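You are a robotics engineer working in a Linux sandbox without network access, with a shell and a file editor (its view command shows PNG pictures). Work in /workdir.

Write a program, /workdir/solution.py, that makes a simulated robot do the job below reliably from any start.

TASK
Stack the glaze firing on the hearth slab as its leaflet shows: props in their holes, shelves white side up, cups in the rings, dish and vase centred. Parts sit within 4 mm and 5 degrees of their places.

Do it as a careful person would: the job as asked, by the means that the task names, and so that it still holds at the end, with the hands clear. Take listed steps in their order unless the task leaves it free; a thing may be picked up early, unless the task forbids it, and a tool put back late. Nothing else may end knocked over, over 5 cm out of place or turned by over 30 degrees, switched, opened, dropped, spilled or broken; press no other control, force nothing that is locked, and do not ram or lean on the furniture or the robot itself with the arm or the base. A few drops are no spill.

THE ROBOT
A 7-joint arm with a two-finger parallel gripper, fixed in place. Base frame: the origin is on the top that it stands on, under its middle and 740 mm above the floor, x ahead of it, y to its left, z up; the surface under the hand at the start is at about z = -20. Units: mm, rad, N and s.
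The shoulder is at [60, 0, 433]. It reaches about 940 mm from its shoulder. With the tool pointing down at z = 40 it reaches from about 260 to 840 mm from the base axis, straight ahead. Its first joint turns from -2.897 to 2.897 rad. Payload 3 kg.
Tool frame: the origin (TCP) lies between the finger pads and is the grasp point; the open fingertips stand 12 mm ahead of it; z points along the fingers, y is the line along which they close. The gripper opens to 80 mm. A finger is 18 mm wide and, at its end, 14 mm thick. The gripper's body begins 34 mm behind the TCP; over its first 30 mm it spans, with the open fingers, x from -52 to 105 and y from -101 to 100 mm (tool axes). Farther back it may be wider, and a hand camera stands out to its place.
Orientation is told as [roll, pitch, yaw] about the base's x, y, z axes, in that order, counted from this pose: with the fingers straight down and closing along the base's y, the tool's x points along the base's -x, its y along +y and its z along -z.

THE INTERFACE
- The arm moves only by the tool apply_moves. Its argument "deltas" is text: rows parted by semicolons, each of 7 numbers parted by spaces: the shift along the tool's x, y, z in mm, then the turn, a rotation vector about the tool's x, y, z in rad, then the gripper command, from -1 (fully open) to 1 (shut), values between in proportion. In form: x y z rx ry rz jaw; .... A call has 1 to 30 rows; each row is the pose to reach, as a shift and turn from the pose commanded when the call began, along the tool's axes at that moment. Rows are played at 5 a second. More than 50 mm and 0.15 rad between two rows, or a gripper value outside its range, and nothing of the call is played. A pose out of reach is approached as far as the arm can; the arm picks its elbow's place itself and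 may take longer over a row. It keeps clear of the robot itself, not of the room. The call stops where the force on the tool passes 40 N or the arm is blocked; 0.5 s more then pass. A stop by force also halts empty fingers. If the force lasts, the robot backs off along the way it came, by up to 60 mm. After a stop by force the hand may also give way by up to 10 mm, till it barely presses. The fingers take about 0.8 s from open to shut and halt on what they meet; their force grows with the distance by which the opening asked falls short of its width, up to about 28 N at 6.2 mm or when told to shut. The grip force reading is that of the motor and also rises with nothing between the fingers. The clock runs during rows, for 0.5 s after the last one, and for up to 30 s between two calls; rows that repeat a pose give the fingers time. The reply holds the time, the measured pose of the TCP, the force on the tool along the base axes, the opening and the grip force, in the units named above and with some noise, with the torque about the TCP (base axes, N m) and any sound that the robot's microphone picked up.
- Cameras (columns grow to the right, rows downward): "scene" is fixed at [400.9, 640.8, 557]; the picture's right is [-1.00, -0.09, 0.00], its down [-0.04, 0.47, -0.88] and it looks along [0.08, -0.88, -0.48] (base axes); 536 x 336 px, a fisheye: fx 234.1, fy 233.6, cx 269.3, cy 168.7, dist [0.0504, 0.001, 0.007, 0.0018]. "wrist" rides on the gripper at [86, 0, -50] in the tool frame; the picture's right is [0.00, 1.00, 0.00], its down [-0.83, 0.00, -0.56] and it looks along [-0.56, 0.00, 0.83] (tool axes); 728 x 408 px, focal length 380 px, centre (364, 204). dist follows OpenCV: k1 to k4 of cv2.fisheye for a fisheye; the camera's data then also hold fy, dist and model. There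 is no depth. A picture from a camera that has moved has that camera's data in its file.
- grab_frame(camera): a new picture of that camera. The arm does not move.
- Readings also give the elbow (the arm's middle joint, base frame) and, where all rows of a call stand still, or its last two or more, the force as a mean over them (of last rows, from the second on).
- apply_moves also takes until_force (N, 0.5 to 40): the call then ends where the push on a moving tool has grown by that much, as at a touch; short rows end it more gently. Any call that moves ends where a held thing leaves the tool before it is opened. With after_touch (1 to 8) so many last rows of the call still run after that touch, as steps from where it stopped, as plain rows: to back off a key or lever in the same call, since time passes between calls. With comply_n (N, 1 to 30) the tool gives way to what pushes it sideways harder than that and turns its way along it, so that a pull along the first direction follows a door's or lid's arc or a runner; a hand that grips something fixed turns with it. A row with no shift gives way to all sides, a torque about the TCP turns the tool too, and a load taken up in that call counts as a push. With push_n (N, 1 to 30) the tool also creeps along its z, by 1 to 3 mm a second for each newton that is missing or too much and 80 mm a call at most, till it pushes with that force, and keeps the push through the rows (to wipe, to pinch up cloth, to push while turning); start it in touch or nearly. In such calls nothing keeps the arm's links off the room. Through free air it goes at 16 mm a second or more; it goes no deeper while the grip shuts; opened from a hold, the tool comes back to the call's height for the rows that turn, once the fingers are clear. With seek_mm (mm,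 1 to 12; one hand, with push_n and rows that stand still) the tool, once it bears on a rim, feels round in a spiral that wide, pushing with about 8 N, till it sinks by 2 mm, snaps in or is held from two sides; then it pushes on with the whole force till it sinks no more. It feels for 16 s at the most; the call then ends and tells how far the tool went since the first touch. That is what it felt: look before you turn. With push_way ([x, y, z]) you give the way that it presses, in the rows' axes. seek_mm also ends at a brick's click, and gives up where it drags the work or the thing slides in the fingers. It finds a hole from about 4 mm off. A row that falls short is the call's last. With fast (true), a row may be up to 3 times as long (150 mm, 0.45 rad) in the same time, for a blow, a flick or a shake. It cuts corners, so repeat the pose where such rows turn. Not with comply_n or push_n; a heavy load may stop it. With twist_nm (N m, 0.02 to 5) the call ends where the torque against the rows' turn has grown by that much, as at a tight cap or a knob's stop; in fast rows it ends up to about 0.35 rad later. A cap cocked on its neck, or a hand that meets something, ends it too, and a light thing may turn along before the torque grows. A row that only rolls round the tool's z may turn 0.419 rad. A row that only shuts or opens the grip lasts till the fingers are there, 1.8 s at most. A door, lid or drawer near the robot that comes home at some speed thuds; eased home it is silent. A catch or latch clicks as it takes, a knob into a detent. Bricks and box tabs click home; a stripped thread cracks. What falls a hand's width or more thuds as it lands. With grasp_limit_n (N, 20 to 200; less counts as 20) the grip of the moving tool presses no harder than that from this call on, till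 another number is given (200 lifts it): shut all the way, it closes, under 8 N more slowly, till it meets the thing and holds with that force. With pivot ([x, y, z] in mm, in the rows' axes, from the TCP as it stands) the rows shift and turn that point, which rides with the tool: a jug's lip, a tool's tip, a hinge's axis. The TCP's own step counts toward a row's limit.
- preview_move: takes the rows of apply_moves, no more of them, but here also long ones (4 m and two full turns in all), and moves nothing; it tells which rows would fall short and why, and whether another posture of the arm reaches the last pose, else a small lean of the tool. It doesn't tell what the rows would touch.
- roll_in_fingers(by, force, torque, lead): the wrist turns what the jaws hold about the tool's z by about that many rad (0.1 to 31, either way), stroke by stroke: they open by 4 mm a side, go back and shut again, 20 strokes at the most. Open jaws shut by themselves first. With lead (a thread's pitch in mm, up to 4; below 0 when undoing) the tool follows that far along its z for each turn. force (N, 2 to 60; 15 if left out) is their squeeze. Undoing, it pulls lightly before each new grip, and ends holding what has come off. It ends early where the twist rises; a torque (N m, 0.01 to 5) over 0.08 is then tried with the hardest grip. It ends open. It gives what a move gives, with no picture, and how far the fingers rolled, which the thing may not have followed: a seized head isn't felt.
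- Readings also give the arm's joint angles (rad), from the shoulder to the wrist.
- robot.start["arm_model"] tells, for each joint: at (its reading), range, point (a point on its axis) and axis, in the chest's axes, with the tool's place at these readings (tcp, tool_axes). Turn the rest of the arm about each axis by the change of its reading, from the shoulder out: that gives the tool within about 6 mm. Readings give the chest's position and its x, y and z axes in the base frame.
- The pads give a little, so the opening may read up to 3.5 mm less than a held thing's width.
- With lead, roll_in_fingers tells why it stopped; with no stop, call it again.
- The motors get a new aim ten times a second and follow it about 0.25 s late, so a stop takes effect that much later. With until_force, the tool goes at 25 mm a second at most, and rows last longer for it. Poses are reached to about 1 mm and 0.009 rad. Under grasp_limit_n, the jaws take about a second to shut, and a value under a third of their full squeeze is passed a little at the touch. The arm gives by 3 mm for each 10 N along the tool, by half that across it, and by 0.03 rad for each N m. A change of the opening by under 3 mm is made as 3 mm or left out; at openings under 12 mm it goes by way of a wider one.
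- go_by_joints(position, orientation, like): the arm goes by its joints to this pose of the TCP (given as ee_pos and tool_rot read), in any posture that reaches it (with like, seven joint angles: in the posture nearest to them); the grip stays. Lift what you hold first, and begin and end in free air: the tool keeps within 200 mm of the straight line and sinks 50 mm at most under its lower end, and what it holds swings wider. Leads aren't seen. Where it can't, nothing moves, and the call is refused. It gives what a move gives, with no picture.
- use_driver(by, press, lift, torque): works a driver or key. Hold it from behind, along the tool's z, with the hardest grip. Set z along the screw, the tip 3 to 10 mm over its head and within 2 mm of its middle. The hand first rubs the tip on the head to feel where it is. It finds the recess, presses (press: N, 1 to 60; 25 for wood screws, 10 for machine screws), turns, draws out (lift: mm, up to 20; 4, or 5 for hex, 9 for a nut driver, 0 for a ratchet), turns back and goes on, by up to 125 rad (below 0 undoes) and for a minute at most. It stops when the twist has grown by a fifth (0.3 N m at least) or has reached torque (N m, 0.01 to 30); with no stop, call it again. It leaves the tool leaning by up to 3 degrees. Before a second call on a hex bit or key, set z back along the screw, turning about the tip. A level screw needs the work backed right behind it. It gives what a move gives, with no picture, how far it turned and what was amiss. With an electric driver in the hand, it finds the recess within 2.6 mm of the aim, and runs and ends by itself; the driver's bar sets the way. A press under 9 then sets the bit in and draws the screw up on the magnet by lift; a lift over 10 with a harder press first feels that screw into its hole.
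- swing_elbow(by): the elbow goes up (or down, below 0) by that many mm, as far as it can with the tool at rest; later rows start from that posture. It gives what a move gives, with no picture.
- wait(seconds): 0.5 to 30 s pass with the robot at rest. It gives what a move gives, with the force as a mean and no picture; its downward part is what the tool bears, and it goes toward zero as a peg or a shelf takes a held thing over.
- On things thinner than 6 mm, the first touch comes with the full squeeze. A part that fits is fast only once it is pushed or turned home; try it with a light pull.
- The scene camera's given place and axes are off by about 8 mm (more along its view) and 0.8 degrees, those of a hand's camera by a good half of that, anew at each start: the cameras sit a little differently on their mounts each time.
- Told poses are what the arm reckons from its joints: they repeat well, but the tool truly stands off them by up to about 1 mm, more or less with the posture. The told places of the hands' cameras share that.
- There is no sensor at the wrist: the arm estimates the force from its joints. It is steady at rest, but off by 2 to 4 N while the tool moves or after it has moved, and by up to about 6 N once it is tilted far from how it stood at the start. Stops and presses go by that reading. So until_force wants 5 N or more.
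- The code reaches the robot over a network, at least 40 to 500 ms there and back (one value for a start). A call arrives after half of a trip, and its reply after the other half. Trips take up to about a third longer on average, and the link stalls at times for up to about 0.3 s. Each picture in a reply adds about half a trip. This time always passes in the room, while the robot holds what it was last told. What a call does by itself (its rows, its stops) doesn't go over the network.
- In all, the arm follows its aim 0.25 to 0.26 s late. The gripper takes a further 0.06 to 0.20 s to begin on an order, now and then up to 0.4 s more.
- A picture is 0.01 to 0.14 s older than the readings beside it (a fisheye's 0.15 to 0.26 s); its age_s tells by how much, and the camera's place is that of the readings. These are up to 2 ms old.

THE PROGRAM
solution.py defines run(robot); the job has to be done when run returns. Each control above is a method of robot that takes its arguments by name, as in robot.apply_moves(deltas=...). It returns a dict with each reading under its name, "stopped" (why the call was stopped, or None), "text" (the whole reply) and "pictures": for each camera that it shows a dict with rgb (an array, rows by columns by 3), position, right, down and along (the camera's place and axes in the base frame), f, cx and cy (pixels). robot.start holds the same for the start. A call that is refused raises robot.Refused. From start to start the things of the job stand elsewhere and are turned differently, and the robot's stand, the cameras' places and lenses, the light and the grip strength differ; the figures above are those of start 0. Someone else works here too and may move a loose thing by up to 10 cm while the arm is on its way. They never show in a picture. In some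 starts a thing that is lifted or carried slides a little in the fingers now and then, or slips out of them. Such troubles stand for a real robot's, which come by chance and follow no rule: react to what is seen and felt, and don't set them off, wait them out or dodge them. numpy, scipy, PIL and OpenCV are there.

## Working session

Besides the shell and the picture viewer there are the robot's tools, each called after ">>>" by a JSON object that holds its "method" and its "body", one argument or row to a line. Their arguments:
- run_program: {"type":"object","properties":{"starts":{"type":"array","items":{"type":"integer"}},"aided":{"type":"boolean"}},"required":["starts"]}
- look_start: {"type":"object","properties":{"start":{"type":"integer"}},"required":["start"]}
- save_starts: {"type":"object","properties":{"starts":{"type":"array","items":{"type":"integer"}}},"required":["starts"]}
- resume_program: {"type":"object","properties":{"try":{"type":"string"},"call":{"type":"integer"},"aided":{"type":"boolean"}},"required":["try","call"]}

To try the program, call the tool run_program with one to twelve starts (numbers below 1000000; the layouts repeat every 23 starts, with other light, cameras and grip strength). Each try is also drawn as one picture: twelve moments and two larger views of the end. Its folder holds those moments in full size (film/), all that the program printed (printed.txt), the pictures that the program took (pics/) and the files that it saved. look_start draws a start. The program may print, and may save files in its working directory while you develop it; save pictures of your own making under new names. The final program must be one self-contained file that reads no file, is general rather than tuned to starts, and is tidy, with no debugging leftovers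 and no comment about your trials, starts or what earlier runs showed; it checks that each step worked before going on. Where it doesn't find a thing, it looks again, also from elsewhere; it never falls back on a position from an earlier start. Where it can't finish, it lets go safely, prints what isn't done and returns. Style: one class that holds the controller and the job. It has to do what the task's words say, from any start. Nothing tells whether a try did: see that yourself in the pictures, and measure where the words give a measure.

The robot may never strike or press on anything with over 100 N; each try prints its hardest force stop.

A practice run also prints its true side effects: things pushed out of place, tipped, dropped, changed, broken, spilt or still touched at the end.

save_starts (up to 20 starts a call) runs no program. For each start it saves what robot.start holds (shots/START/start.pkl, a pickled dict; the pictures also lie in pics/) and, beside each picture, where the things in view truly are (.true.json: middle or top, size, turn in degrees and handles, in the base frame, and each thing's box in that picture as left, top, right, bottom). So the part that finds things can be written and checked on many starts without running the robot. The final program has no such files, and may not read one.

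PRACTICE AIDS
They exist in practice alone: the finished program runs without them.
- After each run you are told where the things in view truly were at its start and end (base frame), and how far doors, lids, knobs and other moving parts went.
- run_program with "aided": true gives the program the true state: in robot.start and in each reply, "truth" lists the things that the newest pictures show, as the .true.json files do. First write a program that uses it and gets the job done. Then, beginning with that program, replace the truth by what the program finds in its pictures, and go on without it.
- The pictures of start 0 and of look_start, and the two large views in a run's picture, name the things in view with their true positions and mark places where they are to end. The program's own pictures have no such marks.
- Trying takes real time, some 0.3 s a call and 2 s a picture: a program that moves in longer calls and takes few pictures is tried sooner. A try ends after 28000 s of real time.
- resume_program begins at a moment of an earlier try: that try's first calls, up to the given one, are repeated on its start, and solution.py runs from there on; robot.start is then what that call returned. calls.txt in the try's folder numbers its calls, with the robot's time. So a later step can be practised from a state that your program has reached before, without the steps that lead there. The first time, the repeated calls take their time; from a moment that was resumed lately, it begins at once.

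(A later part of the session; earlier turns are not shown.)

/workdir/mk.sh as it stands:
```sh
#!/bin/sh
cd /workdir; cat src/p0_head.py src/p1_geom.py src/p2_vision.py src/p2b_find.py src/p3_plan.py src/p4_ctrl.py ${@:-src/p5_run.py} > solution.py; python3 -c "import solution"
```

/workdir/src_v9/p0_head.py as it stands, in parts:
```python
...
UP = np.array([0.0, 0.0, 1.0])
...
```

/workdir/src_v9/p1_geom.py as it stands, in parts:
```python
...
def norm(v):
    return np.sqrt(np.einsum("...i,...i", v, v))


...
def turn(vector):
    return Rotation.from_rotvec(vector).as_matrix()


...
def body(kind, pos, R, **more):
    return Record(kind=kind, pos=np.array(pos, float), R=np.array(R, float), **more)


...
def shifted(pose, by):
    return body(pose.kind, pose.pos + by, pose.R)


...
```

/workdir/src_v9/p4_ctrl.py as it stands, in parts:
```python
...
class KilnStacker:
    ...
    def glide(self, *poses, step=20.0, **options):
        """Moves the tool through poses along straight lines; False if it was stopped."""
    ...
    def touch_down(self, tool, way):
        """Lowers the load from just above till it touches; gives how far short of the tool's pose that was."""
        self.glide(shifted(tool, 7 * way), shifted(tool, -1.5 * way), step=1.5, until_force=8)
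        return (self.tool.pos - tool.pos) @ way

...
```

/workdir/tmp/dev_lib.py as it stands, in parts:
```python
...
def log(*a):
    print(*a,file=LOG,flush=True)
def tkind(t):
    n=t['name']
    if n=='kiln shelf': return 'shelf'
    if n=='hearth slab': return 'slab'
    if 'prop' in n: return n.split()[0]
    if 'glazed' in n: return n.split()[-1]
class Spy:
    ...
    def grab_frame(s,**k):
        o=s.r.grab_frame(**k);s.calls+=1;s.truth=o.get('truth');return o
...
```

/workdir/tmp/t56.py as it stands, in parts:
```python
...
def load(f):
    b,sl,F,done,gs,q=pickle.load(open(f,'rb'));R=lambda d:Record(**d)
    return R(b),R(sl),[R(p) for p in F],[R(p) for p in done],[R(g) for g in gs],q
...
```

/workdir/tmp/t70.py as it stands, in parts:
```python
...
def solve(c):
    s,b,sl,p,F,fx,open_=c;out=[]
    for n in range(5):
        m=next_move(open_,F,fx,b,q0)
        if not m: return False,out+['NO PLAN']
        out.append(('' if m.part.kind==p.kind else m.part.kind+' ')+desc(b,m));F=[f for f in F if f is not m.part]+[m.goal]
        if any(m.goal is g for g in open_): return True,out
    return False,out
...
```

>>> {"method": "resume_program", "body": {
  "try": "036_start214",
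  "call": 313,
  "aided": true
}}

```text
start 214: the program ran to its end; ended at 558 s after 1 calls; force stops 0; side effects: kiln prop11 is still touched; picture: runs/041_start214/film.png
truly, at the start (base frame, mm): tall kiln prop middle [645.0, 399.0, 31.0], turned -125.0 degrees; tall kiln prop middle [618.0, 468.0, 31.0], turned 9.0 degrees; tall kiln prop middle [546.0, 613.0, -7.0], turned -43.0 degrees; glazed sake cup middle [861.0, 205.0, 12.0], turned -41.0 degrees; glazed sake cup middle [767.0, 97.0, 12.0], turned -41.0 degrees; glazed sake cup middle [709.0, 369.0, 12.0], turned 117.0 degrees; kiln shelf middle [337.0, 457.0, 71.0], turned 141.0 degrees; short kiln prop middle [745.0, 324.0, 19.0], turned -14.0 degrees; short kiln prop middle [358.0, 698.0, -7.0], turned -131.0 degrees; short kiln prop middle [373.0, 494.0, 18.0], turned 128.0 degrees; glazed salt dish middle [603.0, 78.0, 7.0], turned 26.0 degrees; kiln shelf middle [277.0, 397.0, 71.0], turned 141.0 degrees; glazed posy vase middle [843.0, 10.0, 33.0], turned 171.0 degrees; leaflet middle [515.0, -81.0, 113.0], turned 138.0 degrees; hearth slab middle [569.0, 286.0, 5.0], turned 135.0 degrees; leaflet middle [217.0, 245.0, 113.0], turned 135.0 degrees
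truly, at the end (base frame, mm): tall kiln prop middle [586.0, 389.0, 30.0], turned -42.0 degrees; tall kiln prop middle [524.0, 285.0, 30.0], turned 4.0 degrees; glazed sake cup middle [585.0, 246.0, 37.0], turned -125.0 degrees; glazed sake cup middle [533.0, 344.0, 37.0], turned 132.0 degrees; kiln shelf middle [337.0, 457.0, 71.0], turned 141.0 degrees; short kiln prop middle [745.0, 324.0, 19.0], turned -14.0 degrees; short kiln prop middle [636.0, 274.0, 125.0], turned -31.0 degrees; short kiln prop middle [483.0, 100.0, -6.0], turned 69.0 degrees; glazed salt dish middle [603.0, 78.0, 7.0], turned 26.0 degrees; kiln shelf middle [612.0, 333.0, 82.0], turned -157.0 degrees; hearth slab middle [569.0, 286.0, 5.0], turned 135.0 degrees; kiln board middle [573.0, 290.0, 1.0], turned 135.0 degrees; leaflet middle [514.0, -84.0, 113.0], turned 139.0 degrees; leaflet middle [216.0, 245.0, 113.0], turned 135.0 degrees
{'stopped': "stopped in row 9: the force on the tool changed by as much as was asked; the commanded pose now lies on the row's line, as far along as the tool got", 't': 557.8, 'ee_pos': [639.0, 266.5, 134.0], 'tool_rot': [0.018, 1.225, -1.112], 'ft_force': [-2.3, 3.5, 6.6], 'torque': [-0.13, -0.29, 0.14], 'gripper_width': 25.6}
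[('tall k', [586.0, 389.0, 30.0], 90), ('tall k', [524.0, 285.0, 30.0], 90), ('short ', [636.0, 274.0, 125.0], 179), ('kiln s', [612.0, 333.0, 82.0], 11)]
```

>>> {"method": "resume_program", "body": {
  "try": "036_start214",
  "call": 316,
  "aided": true
}}

```text
start 214: the program ran to its end; ended at 562 s after 1 calls; force stops 0; side effects: kiln prop11 is still touched; picture: runs/042_start214/film.png
truly, at the start (base frame, mm): tall kiln prop middle [645.0, 399.0, 31.0], turned -125.0 degrees; tall kiln prop middle [618.0, 468.0, 31.0], turned 9.0 degrees; tall kiln prop middle [546.0, 613.0, -7.0], turned -43.0 degrees; glazed sake cup middle [861.0, 205.0, 12.0], turned -41.0 degrees; glazed sake cup middle [767.0, 97.0, 12.0], turned -41.0 degrees; glazed sake cup middle [709.0, 369.0, 12.0], turned 117.0 degrees; kiln shelf middle [337.0, 457.0, 71.0], turned 141.0 degrees; short kiln prop middle [745.0, 324.0, 19.0], turned -14.0 degrees; short kiln prop middle [358.0, 698.0, -7.0], turned -131.0 degrees; short kiln prop middle [373.0, 494.0, 18.0], turned 128.0 degrees; glazed salt dish middle [603.0, 78.0, 7.0], turned 26.0 degrees; kiln shelf middle [277.0, 397.0, 71.0], turned 141.0 degrees; glazed posy vase middle [843.0, 10.0, 33.0], turned 171.0 degrees; leaflet middle [515.0, -81.0, 113.0], turned 138.0 degrees; hearth slab middle [569.0, 286.0, 5.0], turned 135.0 degrees; leaflet middle [217.0, 245.0, 113.0], turned 135.0 degrees
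truly, at the end (base frame, mm): tall kiln prop middle [586.0, 389.0, 30.0], turned -42.0 degrees; tall kiln prop middle [524.0, 285.0, 30.0], turned 4.0 degrees; glazed sake cup middle [585.0, 246.0, 37.0], turned -125.0 degrees; glazed sake cup middle [533.0, 344.0, 37.0], turned 132.0 degrees; kiln shelf middle [337.0, 457.0, 71.0], turned 141.0 degrees; short kiln prop middle [745.0, 324.0, 19.0], turned -14.0 degrees; short kiln prop middle [632.0, 280.0, 126.0], turned -31.0 degrees; short kiln prop middle [483.0, 100.0, -6.0], turned 69.0 degrees; glazed salt dish middle [603.0, 78.0, 7.0], turned 26.0 degrees; kiln shelf middle [611.0, 338.0, 77.0], turned -157.0 degrees; hearth slab middle [569.0, 286.0, 5.0], turned 135.0 degrees; kiln board middle [573.0, 290.0, 1.0], turned 135.0 degrees; leaflet middle [514.0, -84.0, 113.0], turned 139.0 degrees; leaflet middle [216.0, 245.0, 113.0], turned 135.0 degrees
{'stopped': "stopped in row 7: the force on the tool changed by as much as was asked; the commanded pose now lies on the row's line, as far along as the tool got", 't': 561.8, 'ee_pos': [635.5, 273.2, 135.8], 'tool_rot': [-0.01, 1.223, -1.138], 'ft_force': [-2.0, 1.4, 7.0], 'torque': [-0.06, -0.42, 0.02], 'gripper_width': 25.6}
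[('tall k', [586.0, 389.0, 30.0], 90), ('tall k', [524.0, 285.0, 30.0], 90), ('short ', [632.0, 280.0, 126.0], 179), ('kiln s', [611.0, 338.0, 77.0], 16)]
```

```bash
cd /workdir; ls runs | tail -5; ls runs/040_start214/film; cat > tmp/dev_x.py <<'E'

def run(robot):
    k=KilnStacker(Spy(robot))
    k.opening=0.0
    top=k.tool
    rng=np.random.default_rng(1)
    for i in range(40):
        d=np.r_[rng.uniform(-1.2,1.2,2)*(i>0),-10.3+rng.uniform(-0.5,0.5)*(i>0)]
        tool=body('tool',top.pos+d,turn(rng.normal(0,0.004,3)*(i>0))@top.R)
        early=k.touch_down(tool,UP)
        g=robot.grab_frame(camera='wrist')
        T=[(tkind(t),t['centre'],t['tilt']) for t in g['truth'] if tkind(t) in('shelf','short','tall') and norm(np.array(t['centre'][:2])-[573,290])<130]
        log('TRY',i,d,'early %.1f'%early,T)
        if any(t[2]%180 not in(0,1,2,178,179) for t in T): break
        k.glide(shifted(k.tool,6*UP),top,step=5)
E
./mk.sh tmp/dev_lib.py tmp/dev_x.py; rm -f log.txt
```

```text
038_start214
039_start214
040_start214
041_start214
042_start214
00_549s.png
01_549s.png
02_549s.png
03_549s.png
04_549s.png
05_549s.png
06_554s.png
07_554s.png
08_554s.png
09_554s.png
10_554s.png
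11_554s.png
```

>>> {"method": "resume_program", "body": {
  "try": "036_start214",
  "call": 308,
  "aided": true
}}

```text
start 214: the program ran to its end; ended at 703 s after 120 calls; force stops 0; side effects: kiln prop11 is still touched; picture: runs/043_start214/film.png
truly, at the start (base frame, mm): tall kiln prop middle [645.0, 399.0, 31.0], turned -125.0 degrees; tall kiln prop middle [618.0, 468.0, 31.0], turned 9.0 degrees; tall kiln prop middle [546.0, 613.0, -7.0], turned -43.0 degrees; glazed sake cup middle [861.0, 205.0, 12.0], turned -41.0 degrees; glazed sake cup middle [767.0, 97.0, 12.0], turned -41.0 degrees; glazed sake cup middle [709.0, 369.0, 12.0], turned 117.0 degrees; kiln shelf middle [337.0, 457.0, 71.0], turned 141.0 degrees; short kiln prop middle [745.0, 324.0, 19.0], turned -14.0 degrees; short kiln prop middle [358.0, 698.0, -7.0], turned -131.0 degrees; short kiln prop middle [373.0, 494.0, 18.0], turned 128.0 degrees; glazed salt dish middle [603.0, 78.0, 7.0], turned 26.0 degrees; kiln shelf middle [277.0, 397.0, 71.0], turned 141.0 degrees; glazed posy vase middle [843.0, 10.0, 33.0], turned 171.0 degrees; leaflet middle [515.0, -81.0, 113.0], turned 138.0 degrees; hearth slab middle [569.0, 286.0, 5.0], turned 135.0 degrees; leaflet middle [217.0, 245.0, 113.0], turned 135.0 degrees
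truly, at the end (base frame, mm): tall kiln prop middle [557.0, 352.0, 52.0], turned 5.0 degrees; tall kiln prop middle [528.0, 244.0, 52.0], turned -16.0 degrees; glazed sake cup middle [529.0, 301.0, 37.0], turned 141.0 degrees; kiln shelf middle [337.0, 457.0, 71.0], turned 141.0 degrees; short kiln prop middle [745.0, 324.0, 19.0], turned -14.0 degrees; short kiln prop middle [634.0, 275.0, 128.0], turned -31.0 degrees; short kiln prop middle [529.0, 244.0, 120.0], turned 24.0 degrees; glazed salt dish middle [603.0, 78.0, 7.0], turned 26.0 degrees; kiln shelf middle [573.0, 291.0, 92.0], turned -104.0 degrees; hearth slab middle [569.0, 286.0, 5.0], turned 135.0 degrees; kiln board middle [573.0, 290.0, 1.0], turned 135.0 degrees; leaflet middle [515.0, -81.0, 113.0], turned 138.0 degrees; leaflet middle [217.0, 245.0, 113.0], turned 135.0 degrees
```

```bash
cd /workdir; ./mk.sh; md5sum solution.py; d=$(ls -d runs/* | tail -1); echo $d; grep TRY $d/log.txt | cut -c1-260; grep moves $d/log.txt | grep -v "moves[1-5] " | cut -c1-110 | head -45
```

```text
c709de6c02e22cd7548b7b254ffa6344  solution.py
runs/043_start214
TRY 0 [  0.    0.  -10.3] early 1.0 [('tall', [557.0, 351.0, 52.0], 0), ('tall', [527.0, 244.0, 52.0], 180), ('short', [635.0, 275.0, 120.0], 180), ('short', [528.0, 245.0, 120.0], 0), ('shelf', [573.0, 290.0, 92.0], 0)]
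TRY 1 [  0.79  -0.22 -10.25] early 1.2 [('tall', [557.0, 351.0, 52.0], 0), ('tall', [527.0, 244.0, 52.0], 180), ('short', [635.0, 274.0, 120.0], 180), ('short', [528.0, 245.0, 120.0], 0), ('shelf', [573.0, 290.0, 92.0], 0)]
TRY 2 [ -0.41   0.69 -10.5 ] early 1.5 [('tall', [557.0, 351.0, 52.0], 0), ('tall', [528.0, 244.0, 52.0], 180), ('short', [635.0, 275.0, 120.0], 180), ('short', [529.0, 241.0, 120.0], 2), ('shelf', [573.0, 290.0, 92.0], 0)]
TRY 3 [ -0.71  -0.57 -10.05] early 0.8 [('tall', [557.0, 351.0, 52.0], 0), ('tall', [528.0, 244.0, 52.0], 180), ('short', [634.0, 274.0, 120.0], 180), ('short', [529.0, 243.0, 120.0], 0), ('shelf', [573.0, 290.0, 92.0], 0)]
TRY 4 [  1.11   0.54 -10.26] early 1.2 [('tall', [557.0, 351.0, 52.0], 0), ('tall', [528.0, 244.0, 52.0], 180), ('short', [636.0, 275.0, 120.0], 180), ('short', [529.0, 243.0, 120.0], 0), ('shelf', [573.0, 290.0, 92.0], 0)]
TRY 5 [ -0.92   0.3  -10.02] early 0.7 [('tall', [557.0, 351.0, 52.0], 0), ('tall', [527.0, 244.0, 52.0], 180), ('short', [634.0, 275.0, 120.0], 179), ('short', [528.0, 243.0, 120.0], 0), ('shelf', [573.0, 290.0, 92.0], 0)]
TRY 6 [  0.07  -0.1  -10.74] early 1.4 [('tall', [557.0, 351.0, 52.0], 0), ('tall', [527.0, 244.0, 52.0], 180), ('short', [635.0, 275.0, 120.0], 180), ('short', [528.0, 244.0, 120.0], 0), ('shelf', [573.0, 290.0, 92.0], 0)]
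TRY 7 [ -0.58   0.82 -10.29] early 1.1 [('tall', [557.0, 351.0, 52.0], 0), ('tall', [527.0, 244.0, 52.0], 180), ('short', [634.0, 275.0, 120.0], 180), ('short', [528.0, 244.0, 120.0], 0), ('shelf', [573.0, 290.0, 92.0], 0)]
TRY 8 [  0.77   0.44 -10.01] early 0.8 [('tall', [557.0, 351.0, 52.0], 0), ('tall', [527.0, 244.0, 52.0], 180), ('short', [635.0, 275.0, 120.0], 180), ('short', [528.0, 244.0, 120.0], 0), ('shelf', [573.0, 290.0, 92.0], 0)]
TRY 9 [-1.    0.85 -9.94] early 0.7 [('tall', [557.0, 351.0, 52.0], 0), ('tall', [527.0, 244.0, 52.0], 180), ('short', [634.0, 275.0, 120.0], 180), ('short', [528.0, 244.0, 120.0], 0), ('shelf', [573.0, 290.0, 92.0], 0)]
TRY 10 [ -1.18   0.35 -10.08] early 0.9 [('tall', [557.0, 351.0, 52.0], 0), ('tall', [527.0, 244.0, 52.0], 180), ('short', [634.0, 275.0, 120.0], 180), ('short', [528.0, 244.0, 120.0], 0), ('shelf', [573.0, 290.0, 92.0], 0)]
TRY 11 [ 0.33  0.73 -9.84] early 0.5 [('tall', [557.0, 351.0, 52.0], 0), ('tall', [527.0, 244.0, 52.0], 180), ('short', [635.0, 275.0, 120.0], 180), ('short', [528.0, 244.0, 120.0], 0), ('shelf', [573.0, 290.0, 92.0], 0)]
TRY 12 [ -0.19   0.21 -10.78] early 1.6 [('tall', [557.0, 351.0, 52.0], 0), ('tall', [527.0, 244.0, 52.0], 180), ('short', [635.0, 275.0, 120.0], 180), ('short', [528.0, 244.0, 120.0], 0), ('shelf', [573.0, 290.0, 92.0], 0)]
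TRY 13 [  0.93   0.38 -10.55] early 1.4 [('tall', [557.0, 351.0, 52.0], 0), ('tall', [527.0, 244.0, 52.0], 180), ('short', [636.0, 275.0, 120.0], 180), ('short', [528.0, 244.0, 120.0], 0), ('shelf', [573.0, 290.0, 92.0], 0)]
TRY 14 [ -1.05   0.78 -10.64] early 1.6 [('tall', [557.0, 351.0, 52.0], 0), ('tall', [527.0, 244.0, 52.0], 180), ('short', [634.0, 275.0, 120.0], 180), ('short', [528.0, 244.0, 120.0], 0), ('shelf', [573.0, 290.0, 92.0], 0)]
TRY 15 [ -0.77  -0.25 -10.79] early 1.6 [('tall', [557.0, 351.0, 52.0], 0), ('tall', [527.0, 244.0, 52.0], 180), ('short', [634.0, 274.0, 120.0], 180), ('short', [528.0, 244.0, 120.0], 0), ('shelf', [573.0, 290.0, 92.0], 0)]
TRY 16 [  0.32  -0.29 -10.07] early 0.8 [('tall', [557.0, 351.0, 52.0], 0), ('tall', [527.0, 244.0, 52.0], 180), ('short', [635.0, 275.0, 120.0], 180), ('short', [528.0, 244.0, 120.0], 0), ('shelf', [573.0, 290.0, 92.0], 0)]
TRY 17 [  0.32   0.74 -10.46] early 1.2 [('tall', [557.0, 351.0, 52.0], 0), ('tall', [527.0, 244.0, 52.0], 180), ('short', [635.0, 276.0, 120.0], 179), ('short', [529.0, 244.0, 120.0], 0), ('shelf', [573.0, 290.0, 92.0], 0)]
TRY 18 [ -0.62  -0.58 -10.73] early 1.5 [('tall', [557.0, 351.0, 52.0], 0), ('tall', [527.0, 244.0, 52.0], 180), ('short', [634.0, 274.0, 120.0], 180), ('short', [529.0, 244.0, 120.0], 0), ('shelf', [573.0, 290.0, 92.0], 0)]
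TRY 19 [ -0.89  -0.3  -10.38] early 1.2 [('tall', [557.0, 351.0, 52.0], 0), ('tall', [527.0, 244.0, 52.0], 180), ('short', [634.0, 275.0, 120.0], 180), ('short', [529.0, 244.0, 120.0], 0), ('shelf', [573.0, 290.0, 92.0], 0)]
TRY 20 [  0.82   0.54 -10.43] early 1.3 [('tall', [557.0, 351.0, 52.0], 0), ('tall', [527.0, 244.0, 52.0], 180), ('short', [635.0, 276.0, 120.0], 180), ('short', [529.0, 244.0, 120.0], 0), ('shelf', [573.0, 291.0, 92.0], 0)]
TRY 21 [ -0.71  -0.52 -10.49] early 1.1 [('tall', [557.0, 351.0, 52.0], 0), ('tall', [527.0, 244.0, 52.0], 180), ('short', [634.0, 275.0, 120.0], 180), ('short', [529.0, 244.0, 120.0], 0), ('shelf', [573.0, 291.0, 92.0], 0)]
TRY 22 [  0.66   0.7  -10.04] early 0.7 [('tall', [557.0, 352.0, 52.0], 0), ('tall', [527.0, 244.0, 52.0], 180), ('short', [636.0, 276.0, 120.0], 180), ('short', [529.0, 244.0, 120.0], 0), ('shelf', [573.0, 291.0, 92.0], 0)]
TRY 23 [  0.    -1.01 -10.31] early 0.9 [('tall', [557.0, 352.0, 52.0], 0), ('tall', [528.0, 244.0, 52.0], 180), ('short', [635.0, 274.0, 120.0], 180), ('short', [529.0, 244.0, 120.0], 0), ('shelf', [573.0, 291.0, 92.0], 0)]
TRY 24 [  0.68  -0.49 -10.03] early 0.9 [('tall', [557.0, 352.0, 52.0], 0), ('tall', [528.0, 244.0, 52.0], 180), ('short', [636.0, 274.0, 120.0], 180), ('short', [529.0, 244.0, 120.0], 0), ('shelf', [573.0, 291.0, 92.0], 0)]
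TRY 25 [-0.24 -0.49 -9.95] early 0.8 [('tall', [557.0, 352.0, 52.0], 0), ('tall', [528.0, 244.0, 52.0], 180), ('short', [635.0, 275.0, 120.0], 180), ('short', [529.0, 244.0, 120.0], 0), ('shelf', [573.0, 291.0, 92.0], 0)]
TRY 26 [ 0.82 -0.26 -9.83] early 0.8 [('tall', [557.0, 352.0, 52.0], 0), ('tall', [528.0, 244.0, 52.0], 180), ('short', [635.0, 275.0, 120.0], 180), ('short', [529.0, 244.0, 120.0], 0), ('shelf', [573.0, 291.0, 92.0], 0)]
TRY 27 [-0.46 -0.25 -9.86] early 0.5 [('tall', [557.0, 352.0, 52.0], 0), ('tall', [528.0, 244.0, 52.0], 180), ('short', [635.0, 275.0, 120.0], 180), ('short', [529.0, 244.0, 120.0], 0), ('shelf', [573.0, 291.0, 92.0], 0)]
TRY 28 [ -0.34   0.34 -10.42] early 1.2 [('tall', [557.0, 352.0, 52.0], 0), ('tall', [528.0, 244.0, 52.0], 180), ('short', [635.0, 275.0, 120.0], 180), ('short', [529.0, 244.0, 120.0], 0), ('shelf', [573.0, 291.0, 92.0], 0)]
TRY 29 [ -0.02   1.13 -10.51] early 1.5 [('tall', [557.0, 352.0, 52.0], 0), ('tall', [528.0, 244.0, 52.0], 180), ('short', [635.0, 276.0, 120.0], 180), ('short', [529.0, 244.0, 120.0], 0), ('shelf', [573.0, 291.0, 92.0], 0)]
TRY 30 [  0.97  -1.16 -10.5 ] early 1.0 [('tall', [557.0, 352.0, 52.0], 0), ('tall', [528.0, 244.0, 52.0], 180), ('short', [636.0, 274.0, 120.0], 180), ('short', [529.0, 244.0, 120.0], 0), ('shelf', [573.0, 291.0, 92.0], 0)]
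TRY 31 [  0.73   0.31 -10.44] early 1.5 [('tall', [557.0, 352.0, 52.0], 0), ('tall', [528.0, 244.0, 52.0], 180), ('short', [636.0, 275.0, 120.0], 180), ('short', [529.0, 244.0, 120.0], 0), ('shelf', [573.0, 291.0, 92.0], 0)]
TRY 32 [ -0.31  -0.06 -10.67] early 1.4 [('tall', [557.0, 352.0, 52.0], 0), ('tall', [528.0, 244.0, 52.0], 180), ('short', [634.0, 274.0, 120.0], 180), ('short', [529.0, 244.0, 120.0], 0), ('shelf', [573.0, 291.0, 92.0], 0)]
TRY 33 [ 0.7   0.25 -9.94] early 0.8 [('tall', [557.0, 352.0, 52.0], 0), ('tall', [528.0, 244.0, 52.0], 180), ('short', [636.0, 275.0, 120.0], 180), ('short', [529.0, 244.0, 120.0], 0), ('shelf', [573.0, 291.0, 92.0], 0)]
TRY 34 [  0.68  -0.6  -10.72] early 1.5 [('tall', [557.0, 352.0, 52.0], 0), ('tall', [528.0, 244.0, 52.0], 180), ('short', [635.0, 275.0, 120.0], 179), ('short', [529.0, 244.0, 120.0], 0), ('shelf', [573.0, 291.0, 92.0], 0)]
TRY 35 [  0.07   0.27 -10.77] early 1.5 [('tall', [557.0, 352.0, 52.0], 0), ('tall', [528.0, 244.0, 52.0], 180), ('short', [635.0, 276.0, 120.0], 180), ('short', [529.0, 244.0, 120.0], 0), ('shelf', [573.0, 291.0, 92.0], 0)]
TRY 36 [ -0.82   1.08 -10.65] early 1.4 [('tall', [557.0, 352.0, 52.0], 0), ('tall', [528.0, 244.0, 52.0], 180), ('short', [635.0, 276.0, 120.0], 180), ('short', [529.0, 244.0, 120.0], 0), ('shelf', [573.0, 291.0, 92.0], 0)]
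TRY 37 [ -0.54  -0.88 -10.75] early 1.7 [('tall', [557.0, 352.0, 52.0], 0), ('tall', [528.0, 244.0, 52.0], 180), ('short', [634.0, 274.0, 120.0], 180), ('short', [529.0, 244.0, 120.0], 0), ('shelf', [573.0, 291.0, 92.0], 0)]
TRY 38 [-0.12  1.1  -9.85] early 0.6 [('tall', [557.0, 352.0, 52.0], 0), ('tall', [528.0, 244.0, 52.0], 180), ('short', [635.0, 276.0, 120.0], 180), ('short', [529.0, 244.0, 120.0], 0), ('shelf', [573.0, 291.0, 92.0], 0)]
TRY 39 [  1.05  -1.15 -10.68] early 1.6 [('tall', [557.0, 352.0, 52.0], 0), ('tall', [528.0, 244.0, 52.0], 180), ('short', [636.0, 274.0, 120.0], 180), ('short', [529.0, 244.0, 120.0], 0), ('shelf', [573.0, 291.0, 92.0], 0)]
      #1 t553.0 moves9 [637.6 267.6 129.3] w25.6 F [-0.4  0.7  0.9] stopped in row 9: the force on the tool ch
      #3 t557.2 moves9 [637.7 267.8 129.5] w25.6 F [-0.2 -0.3  2.3] stopped in row 9: the force on the tool ch
      #5 t560.9 moves9 [637.7 268.5 129.6] w25.6 F [-0.9 -1.8  6. ]   
      #7 t564.3 moves7 [637.1 267.5 129.4] w25.6 F [0.5 1.  1.3] stopped in row 7: the force on the tool chang
      #9 t568.4 moves9 [638.7 268.5 129.5] w25.6 F [-1.7  1.6 -0.1] stopped in row 9: the force on the tool ch
      #11 t572.5 moves9 [636.9 267.5 129.3] w25.6 F [2.1 1.6 4.4] stopped in row 9: the force on the tool chan
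      #13 t576.7 moves9 [638.2 268.5 129.3] w25.6 F [-0.5  2.9 -0.6] stopped in row 9: the force on the tool c
      #15 t580.9 moves9 [637.4 268.6 129.4] w25.6 F [-1.4  3.2  0.2] stopped in row 9: the force on the tool c
      #17 t585.0 moves9 [638.2 268.4 129.4] w25.6 F [-0.3  0.7 -0.1] stopped in row 9: the force on the tool c
      #19 t588.9 moves9 [636.8 268.5 129.4] w25.6 F [1.  3.  2.6] stopped in row 9: the force on the tool chan
      #21 t592.4 moves8 [637.  268.5 129.4] w25.6 F [1.2 1.5 5. ]   
      #23 t595.8 moves7 [638.2 268.6 129.3] w25.6 F [-2.3  1.8  4.4]   
      #25 t599.5 moves8 [637.5 268.3 129.4] w25.6 F [-1.1  1.7  1.4] stopped in row 8: the force on the tool c
      #27 t603.3 moves9 [638.9 268.4 129.4] w25.6 F [-1.2  2.1  4.7]   
      #29 t607.1 moves8 [636.9 268.6 129.6] w25.6 F [-1.6  1.1  1.3] stopped in row 8: the force on the tool c
      #31 t611.0 moves9 [637.3 267.4 129.4] w25.6 F [-1.   1.5  0.4] stopped in row 9: the force on the tool c
      #33 t614.7 moves9 [637.9 268.  129.3] w25.6 F [-0.7  1.7  4. ]   
      #35 t618.1 moves7 [637.9 269.  129.3] w25.6 F [-0.2  2.   4.7]   
      #37 t621.8 moves8 [637.4 267.6 129.4] w25.6 F [-2.   1.3 -1. ] stopped in row 8: the force on the tool c
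      #39 t625.6 moves9 [637.  268.3 129.4] w25.6 F [-0.4  0.9  3.9]   
      #41 t629.2 moves8 [638.3 268.9 129.5] w25.6 F [-1.1  0.5  0.8] stopped in row 8: the force on the tool c
      #43 t632.8 moves8 [637.  267.9 129.2] w25.6 F [-0.6  0.6  4.4]   
      #45 t636.4 moves8 [638.2 269.3 129.3] w25.6 F [-1.1  0.5  5.6]   
      #47 t639.7 moves7 [637.9 267.2 129.2] w25.6 F [-1.9  0.9  4.9]   
      #49 t643.5 moves8 [638.1 267.7 129.5] w25.6 F [-0.8  0.3 -0.1] stopped in row 8: the force on the tool c
      #51 t647.1 moves8 [637.6 268.1 129.4] w25.6 F [-1.8  1.   3.7]   
      #53 t650.8 moves7 [638.3 267.9 129.6] w25.6 F [-2.2  0.7  1.5] stopped in row 7: the force on the tool c
      #55 t654.3 moves8 [637.8 268.1 129.2] w25.6 F [0.  1.4 5.1]   
      #57 t657.6 moves7 [638.  268.6 129.4] w25.6 F [-1.8  1.6  4.3]   
      #59 t661.0 moves7 [637.5 269.  129.6] w25.6 F [-2.   1.2  4.2]   
      #61 t664.8 moves8 [638.8 267.7 129.1] w25.6 F [-2.2  1.3  1.7] stopped in row 8: the force on the tool c
      #63 t669.0 moves9 [638.6 268.4 129.7] w25.6 F [0.1 2.  1.2] stopped in row 9: the force on the tool chan
      #65 t673.1 moves9 [637.2 267.5 129.3] w25.6 F [-1.5  2.5 -0.3] stopped in row 9: the force on the tool c
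      #67 t677.1 moves9 [638.4 268.7 129.5] w25.6 F [-1.8  2.4  0.8] stopped in row 9: the force on the tool c
      #69 t681.1 moves9 [638.  268.6 129.4] w25.6 F [-0.1  2.6 -0.4] stopped in row 9: the force on the tool c
      #71 t685.0 moves9 [637.2 269.  129.3] w25.6 F [0.2 0.7 1.4] stopped in row 9: the force on the tool chan
      #73 t689.0 moves9 [637.5 269.2 129.4] w25.6 F [1.6 1.9 1.2] stopped in row 9: the force on the tool chan
      #75 t693.0 moves9 [637.3 267.4 129.5] w25.6 F [0.9 2.1 0.9] stopped in row 9: the force on the tool chan
      #77 t697.3 moves9 [637.4 269.4 129.4] w25.6 F [-1.   1.   0.9] stopped in row 9: the force on the tool c
      #79 t701.5 moves10 [638.6 267.1 129.5] w25.6 F [1.3 2.4 0.4] stopped in row 10: the force on the tool ch
```

```bash
cd /workdir; cat > tmp/dev_x.py <<'E'

def run(robot):
    k=KilnStacker(Spy(robot))
    k.opening=0.0
    top=k.tool
    rng=np.random.default_rng(2)
    last=None
    for i in range(180):
        mode='BAC'[i%3]
        d=np.r_[np.array([-0.2,0.4])+rng.uniform(-0.7,0.7,2),-10.5+rng.uniform(-0.4,0.4)]
        tool=body('tool',top.pos+d,turn(rng.normal(0,0.004,3))@top.R)
        if mode=='A': early=k.touch_down(tool,UP)
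        elif mode=='B':
            k.glide(shifted(tool,7*UP),shifted(tool,-1.5*UP),step=0.6,until_force=5);early=k.tool.pos[2]-tool.pos[2]
        else:
            k.glide(shifted(tool,7*UP),shifted(tool,-5*UP),step=2.5,until_force=12);early=k.tool.pos[2]-tool.pos[2]
        st=bool(k.stopped)
        g=robot.grab_frame(camera='wrist')
        T=[(tkind(t),t['centre'],t['tilt'],t['yaw']) for t in g['truth'] if tkind(t) in('shelf','short','tall') and norm(np.array(t['centre'][:2])-[573,290])<130]
        T=[t for t in T if norm(np.array(t[1][:2])-[635,274])>10]
        now=np.array([[*t[1],t[2],t[3]] for t in T])
        ch=-1 if last is None or last.shape!=now.shape else np.abs(now-last).max()
        last=now
        log('TRY',i,mode,d,'early %.1f'%early,st,'change',ch,T if ch>1 or ch<0 else '')
        if any(t[2]%180 not in(0,1,2,3,4,176,177,178,179) for t in T): break
        k.glide(shifted(k.tool,6*UP),top,step=5)
E
./mk.sh tmp/dev_lib.py tmp/dev_x.py; rm -f log.txt
```

```text
(no output)
```

>>> {"method": "resume_program", "body": {
  "try": "036_start214",
  "call": 308,
  "aided": true
}}

```text
start 214: the program ran to its end; ended at 1343 s after 540 calls; force stops 0; side effects: kiln prop11 is still touched; picture: runs/044_start214/film.png
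truly, at the start (base frame, mm): tall kiln prop middle [645.0, 399.0, 31.0], turned -125.0 degrees; tall kiln prop middle [618.0, 468.0, 31.0], turned 9.0 degrees; tall kiln prop middle [546.0, 613.0, -7.0], turned -43.0 degrees; glazed sake cup middle [861.0, 205.0, 12.0], turned -41.0 degrees; glazed sake cup middle [767.0, 97.0, 12.0], turned -41.0 degrees; glazed sake cup middle [709.0, 369.0, 12.0], turned 117.0 degrees; kiln shelf middle [337.0, 457.0, 71.0], turned 141.0 degrees; short kiln prop middle [745.0, 324.0, 19.0], turned -14.0 degrees; short kiln prop middle [358.0, 698.0, -7.0], turned -131.0 degrees; short kiln prop middle [373.0, 494.0, 18.0], turned 128.0 degrees; glazed salt dish middle [603.0, 78.0, 7.0], turned 26.0 degrees; kiln shelf middle [277.0, 397.0, 71.0], turned 141.0 degrees; glazed posy vase middle [843.0, 10.0, 33.0], turned 171.0 degrees; leaflet middle [515.0, -81.0, 113.0], turned 138.0 degrees; hearth slab middle [569.0, 286.0, 5.0], turned 135.0 degrees; leaflet middle [217.0, 245.0, 113.0], turned 135.0 degrees
truly, at the end (base frame, mm): tall kiln prop middle [557.0, 352.0, 52.0], turned 6.0 degrees; tall kiln prop middle [528.0, 245.0, 52.0], turned -16.0 degrees; glazed sake cup middle [529.0, 302.0, 37.0], turned 141.0 degrees; kiln shelf middle [337.0, 457.0, 71.0], turned 141.0 degrees; short kiln prop middle [745.0, 324.0, 19.0], turned -14.0 degrees; short kiln prop middle [634.0, 275.0, 129.0], turned -31.0 degrees; short kiln prop middle [530.0, 244.0, 120.0], turned 17.0 degrees; glazed salt dish middle [603.0, 79.0, 7.0], turned 26.0 degrees; kiln shelf middle [573.0, 291.0, 92.0], turned -104.0 degrees; hearth slab middle [570.0, 287.0, 5.0], turned 135.0 degrees; kiln board middle [573.0, 290.0, 1.0], turned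 135.0 degrees; leaflet middle [515.0, -81.0, 113.0], turned 138.0 degrees; leaflet middle [217.0, 245.0, 113.0], turned 135.0 degrees
```

```bash
cd /workdir; ./mk.sh; md5sum solution.py; d=$(ls -d runs/* | tail -1); echo $d; grep -c TRY $d/log.txt; grep TRY $d/log.txt | grep -v "change 0.0" | cut -c1-300; for m in A B C; do echo $m; grep "TRY [0-9]* $m" $d/log.txt | sed 's/.*early //' | awk '{print $1 substr($2,1,1)}' | tr '\n' ' '; echo; done
```

```text
c709de6c02e22cd7548b7b254ffa6344  solution.py
runs/044_start214
180
TRY 0 B [ -0.53   0.12 -10.25] early 1.1 True change -1 [('tall', [557.0, 351.0, 52.0], 0, 4.0), ('tall', [527.0, 244.0, 52.0], 180, -16.0), ('short', [529.0, 243.0, 120.0], 0, 16.0), ('shelf', [573.0, 289.0, 92.0], 0, -105.0)]
TRY 2 C [ -0.29   0.64 -10.56] early 1.3 True change 1.0 
TRY 3 B [ -0.35  -0.04 -10.62] early 1.2 True change 1.0 
TRY 4 A [ -0.45   0.99 -10.52] early 1.5 True change 1.0 
TRY 5 C [ -0.62   0.94 -10.36] early 1.2 True change 1.0 
TRY 11 C [ -0.76   0.33 -10.51] early 1.1 True change 1.0 
TRY 12 B [  0.15   0.5  -10.41] early 1.5 True change 1.0 
TRY 17 C [ -0.5    0.97 -10.13] early 0.9 True change 1.0 
TRY 21 B [ -0.13   0.81 -10.58] early 1.7 True change 1.0 
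TRY 22 A [ -0.12   0.7  -10.75] early 1.6 True change 1.0 
TRY 24 B [  0.25  -0.14 -10.13] early 1.2 True change 1.0 
TRY 25 A [ -0.4    0.68 -10.83] early 1.7 True change 1.0 
TRY 26 C [  0.07   0.95 -10.71] early 1.4 True change 1.0 
TRY 27 B [  0.44   0.69 -10.31] early 1.0 True change 1.0 
TRY 29 C [  0.05   0.39 -10.17] early 1.2 True change 1.0 
TRY 38 C [ -0.4   -0.18 -10.78] early 1.8 True change 1.0 
TRY 40 A [  0.     0.01 -10.15] early 0.9 False change 1.0 
TRY 50 C [ -0.05   0.98 -10.16] early 0.9 True change 1.0 
TRY 53 C [ -0.42   0.22 -10.71] early 1.4 True change 1.0 
TRY 57 B [ -0.72   0.55 -10.79] early 1.8 True change 1.0 
TRY 58 A [ -0.72  -0.04 -10.27] early 1.1 True change 1.0 
TRY 59 C [  0.07   0.35 -10.65] early 1.4 True change 1.0 
TRY 60 B [  0.     0.66 -10.3 ] early 1.2 True change 1.0 
TRY 61 A [ -0.67   0.95 -10.74] early 1.7 True change 1.0 
TRY 62 C [  0.28   0.42 -10.6 ] early 1.3 True change 1.0 
TRY 63 B [ -0.88  -0.03 -10.89] early 1.9 True change 1.0 
TRY 64 A [ -0.08  -0.02 -10.46] early 1.3 True change 1.0 
TRY 71 C [ -0.1    0.88 -10.76] early 1.4 True change 1.0 
TRY 72 B [  0.14   0.32 -10.86] early 1.7 True change 1.0 
TRY 74 C [  0.5   -0.25 -10.56] early 1.3 True change 1.0 
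TRY 76 A [  0.03  -0.18 -10.44] early 1.1 False change 1.0 
TRY 82 A [ -0.45   0.1  -10.35] early 1.1 False change 1.0 
TRY 84 B [ -0.7    0.34 -10.17] early 1.1 True change 1.0 
TRY 85 A [ -0.1    0.3  -10.57] early 1.4 True change 1.0 
TRY 91 A [ -0.9    1.02 -10.76] early 1.9 True change 1.0 
TRY 92 C [ -0.6    0.06 -10.29] early 0.9 True change 1.0 
TRY 95 C [  0.31   0.36 -10.25] early 0.9 True change 1.0 
TRY 103 A [  0.28   0.91 -10.18] early 0.7 True change 1.0 
TRY 108 B [ -0.7    0.5  -10.48] early 1.2 True change 1.0 
TRY 134 C [  0.12   0.59 -10.78] early 1.4 True change 1.0 
TRY 147 B [ -0.23   0.85 -10.52] early 0.9 True change 1.0 
TRY 152 C [  0.19   0.55 -10.13] early 0.8 True change 1.0 
TRY 153 B [  0.36   0.33 -10.2 ] early 0.7 True change 1.0 
TRY 155 C [ -0.42   0.26 -10.15] early 0.7 True change 1.0 
TRY 164 C [ -0.11  -0.08 -10.72] early 1.4 True change 1.0 
TRY 176 C [ -0.69   0.25 -10.7 ] early 1.1 True change 1.0 
A
1.8T 1.5T 1.1T 1.2F 1.9T 1.5T 1.8T 1.6T 1.7T 1.1T 1.6T 1.6T 1.3F 0.9F 1.5T 0.9T 1.2T 1.6T 1.4T 1.1T 1.7T 1.3T 1.1F 1.4T 1.2F 1.1F 0.9F 1.1F 1.4T 1.4T 1.9T 0.8T 0.7F 0.8T 0.7T 1.2T 1.6T 1.4T 1.4T 1.0T 1.3T 1.3T 1.3T 0.6F 1.4T 0.8F 1.1T 1.2F 1.6T 1.2F 1.2T 1.4T 0.8F 1.0T 1.1T 1.1T 0.9T 0.9F 1.5F 0.9F 
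B
1.1T 1.2T 0.9T 1.1T 1.5T 1.8T 1.5T 1.7T 1.2T 1.0T 0.8T 1.2T 1.4T 1.6T 2.1T 1.1T 1.6T 1.1T 1.0T 1.8T 1.2T 1.9T 1.4T 1.4T 1.7T 1.5T 1.6T 1.0T 1.1T 1.2T 1.1T 1.1T 0.8F 0.9T 1.1T 1.4T 1.2T 1.4T 1.5T 1.2T 0.7T 1.7T 1.5T 0.9T 1.5T 1.2T 1.1T 1.5T 1.4T 0.9T 0.7T 0.7T 1.0T 0.9T 1.5T 1.3T 1.3T 1.3T 8.0T 0.5T 
C
1.3T 1.2T 1.4T 1.1T 1.7T 0.9T 1.3T 1.3T 1.4T 1.2T 1.2T 1.7T 1.8T 1.6T 1.6T 1.3T 0.9T 1.4T 1.2T 1.4T 1.3T 1.0T 1.1T 1.4T 1.3T 1.6T 1.8T 1.0T 1.1T 1.0T 0.9T 0.9T 1.2T 1.5T 1.2T 1.1T 1.2T 1.0T 0.6T 1.1T 0.9T 0.8T 1.3T 1.2T 1.4T 1.0T 1.2T 0.7T 0.8T 1.0T 0.8T 0.7T 0.9T 0.9T 1.4T 1.5T 1.3T 1.1T 1.1T 1.0T 
```

```bash
cd /workdir; md5sum solution.py final_v9.py runs/036_start225/solution.py; python3 - <<'E'
import cv2,numpy as np,glob
I=[]
for s in range(215,226):
    P=sorted(glob.glob(f'runs/036_start{s}/pics/*_wrist.png'),key=lambda p:int(p.split('/')[-1].split('_')[0]))
    im=cv2.resize(cv2.imread(P[-2]),None,fx=.68,fy=.68,interpolation=cv2.INTER_AREA);cv2.putText(im,str(s),(5,22),0,.8,(0,255,255),2);I.append(im)
I.append(I[0]*0)
cv2.imwrite('tmp/m1.png',np.vstack([np.hstack(I[i:i+3]) for i in range(0,12,3)]))
E
for s in $(seq 215 225); do echo "$s: $(cat runs/036_start$s/printed.txt | tr '\n' ' ')"; done
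```

```text
c709de6c02e22cd7548b7b254ffa6344  solution.py
c709de6c02e22cd7548b7b254ffa6344  final_v9.py
c709de6c02e22cd7548b7b254ffa6344  runs/036_start225/solution.py
215: Looking again: the tall prop is not between the fingers. The firing is stacked. 
216: The firing is stacked. 
217: The firing is stacked. 
218: Looking again: the short prop is not where it was. The firing is stacked. 
219: Looking again: the tall prop is not where it was. Looking again: the tall prop is not between the fingers. Looking again: the tall prop is not between the fingers. Looking again: the short prop slipped out of the fingers. The firing is stacked. 
220: Looking again: the dish would not go to its place. The firing is stacked. 
221: The firing is stacked. 
222: Looking again: the short prop slipped out of the fingers. Looking again: the short prop slipped out of the fingers. Looking again: the short prop slipped out of the fingers. Looking again: the dish slipped out of the fingers. The firing is stacked. 
223: The firing is stacked. 
224: The firing is stacked. 
225: The firing is stacked. 
```

View /workdir/tmp/m1.png

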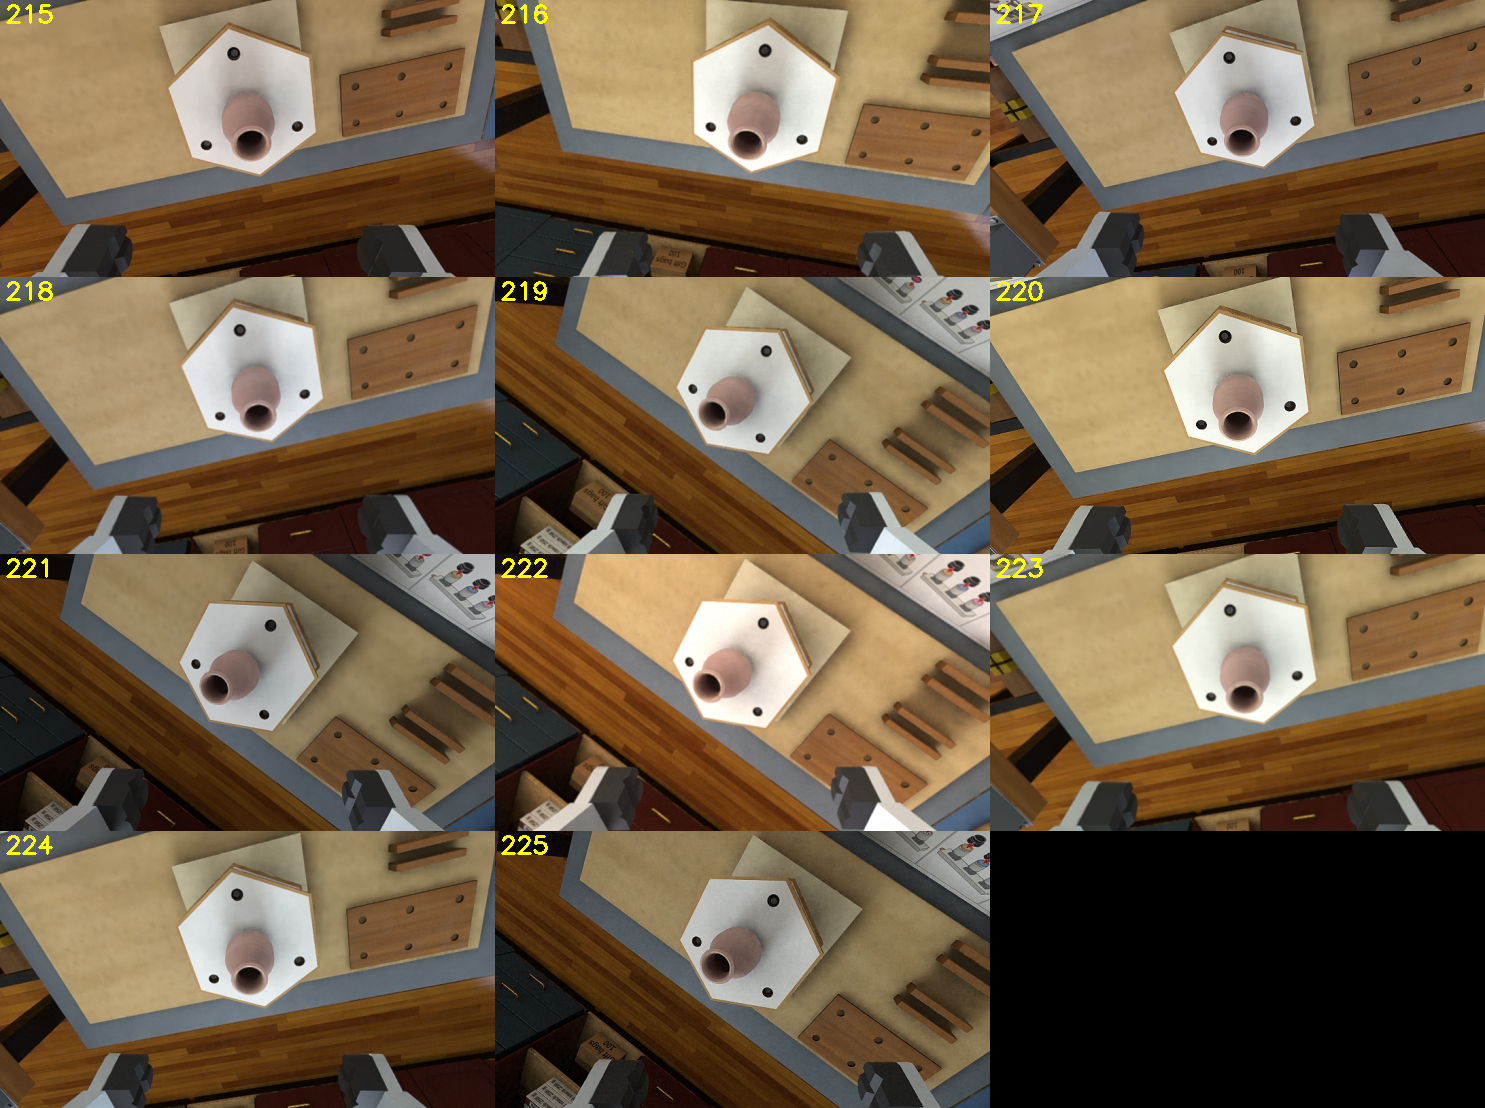

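```bash
cd /workdir; python3 - <<'E'
import cv2,numpy as np,glob,json
rows=[]
for s in range(215,226):
    d=f'runs/036_start{s}'
    P=sorted(glob.glob(d+'/pics/*_wrist.png'),key=lambda p:int(p.split('/')[-1].split('_')[0]))[1:]
    C=[l.split()[-1] for l in open(d+'/calls.txt')]
    G=[[]];n=0
    for c in C:
        if c=='grab_frame': G[-1].append(P[n]);n+=1
        elif c=='apply_moves' and G[-1]: G.append([])
    def aim(g):
        A=np.zeros((3,3));b=np.zeros(3)
        for p in g:
            j=json.load(open(p[:-3]+'json'));a=np.array(j['along']);M=np.eye(3)-np.outer(a,a);A+=M;b+=M@j['position']
        return np.linalg.solve(A,b)
    G=[g[:3] for g in G if len(g)>=3]
    c=aim(G[-1]);G=[g for g in G[1:] if np.hypot(*(aim(g)-c)[:2])<45]
    I=[]
    for g in (G[0],G[-3]):
        im=cv2.imread(g[1])[20:340,184:544].copy();cv2.putText(im,f'{s} ({len(G)})',(5,22),0,.7,(0,255,255),2);I.append(im)
    rows.append(np.hstack(I))
rows.append(rows[0]*0)
im=np.vstack([np.hstack(rows[i:i+3]) for i in range(0,12,3)])
cv2.imwrite('tmp/m1.png',cv2.resize(im,None,fx=.8,fy=.8,interpolation=cv2.INTER_AREA))
E
```

```text
(no output)
```

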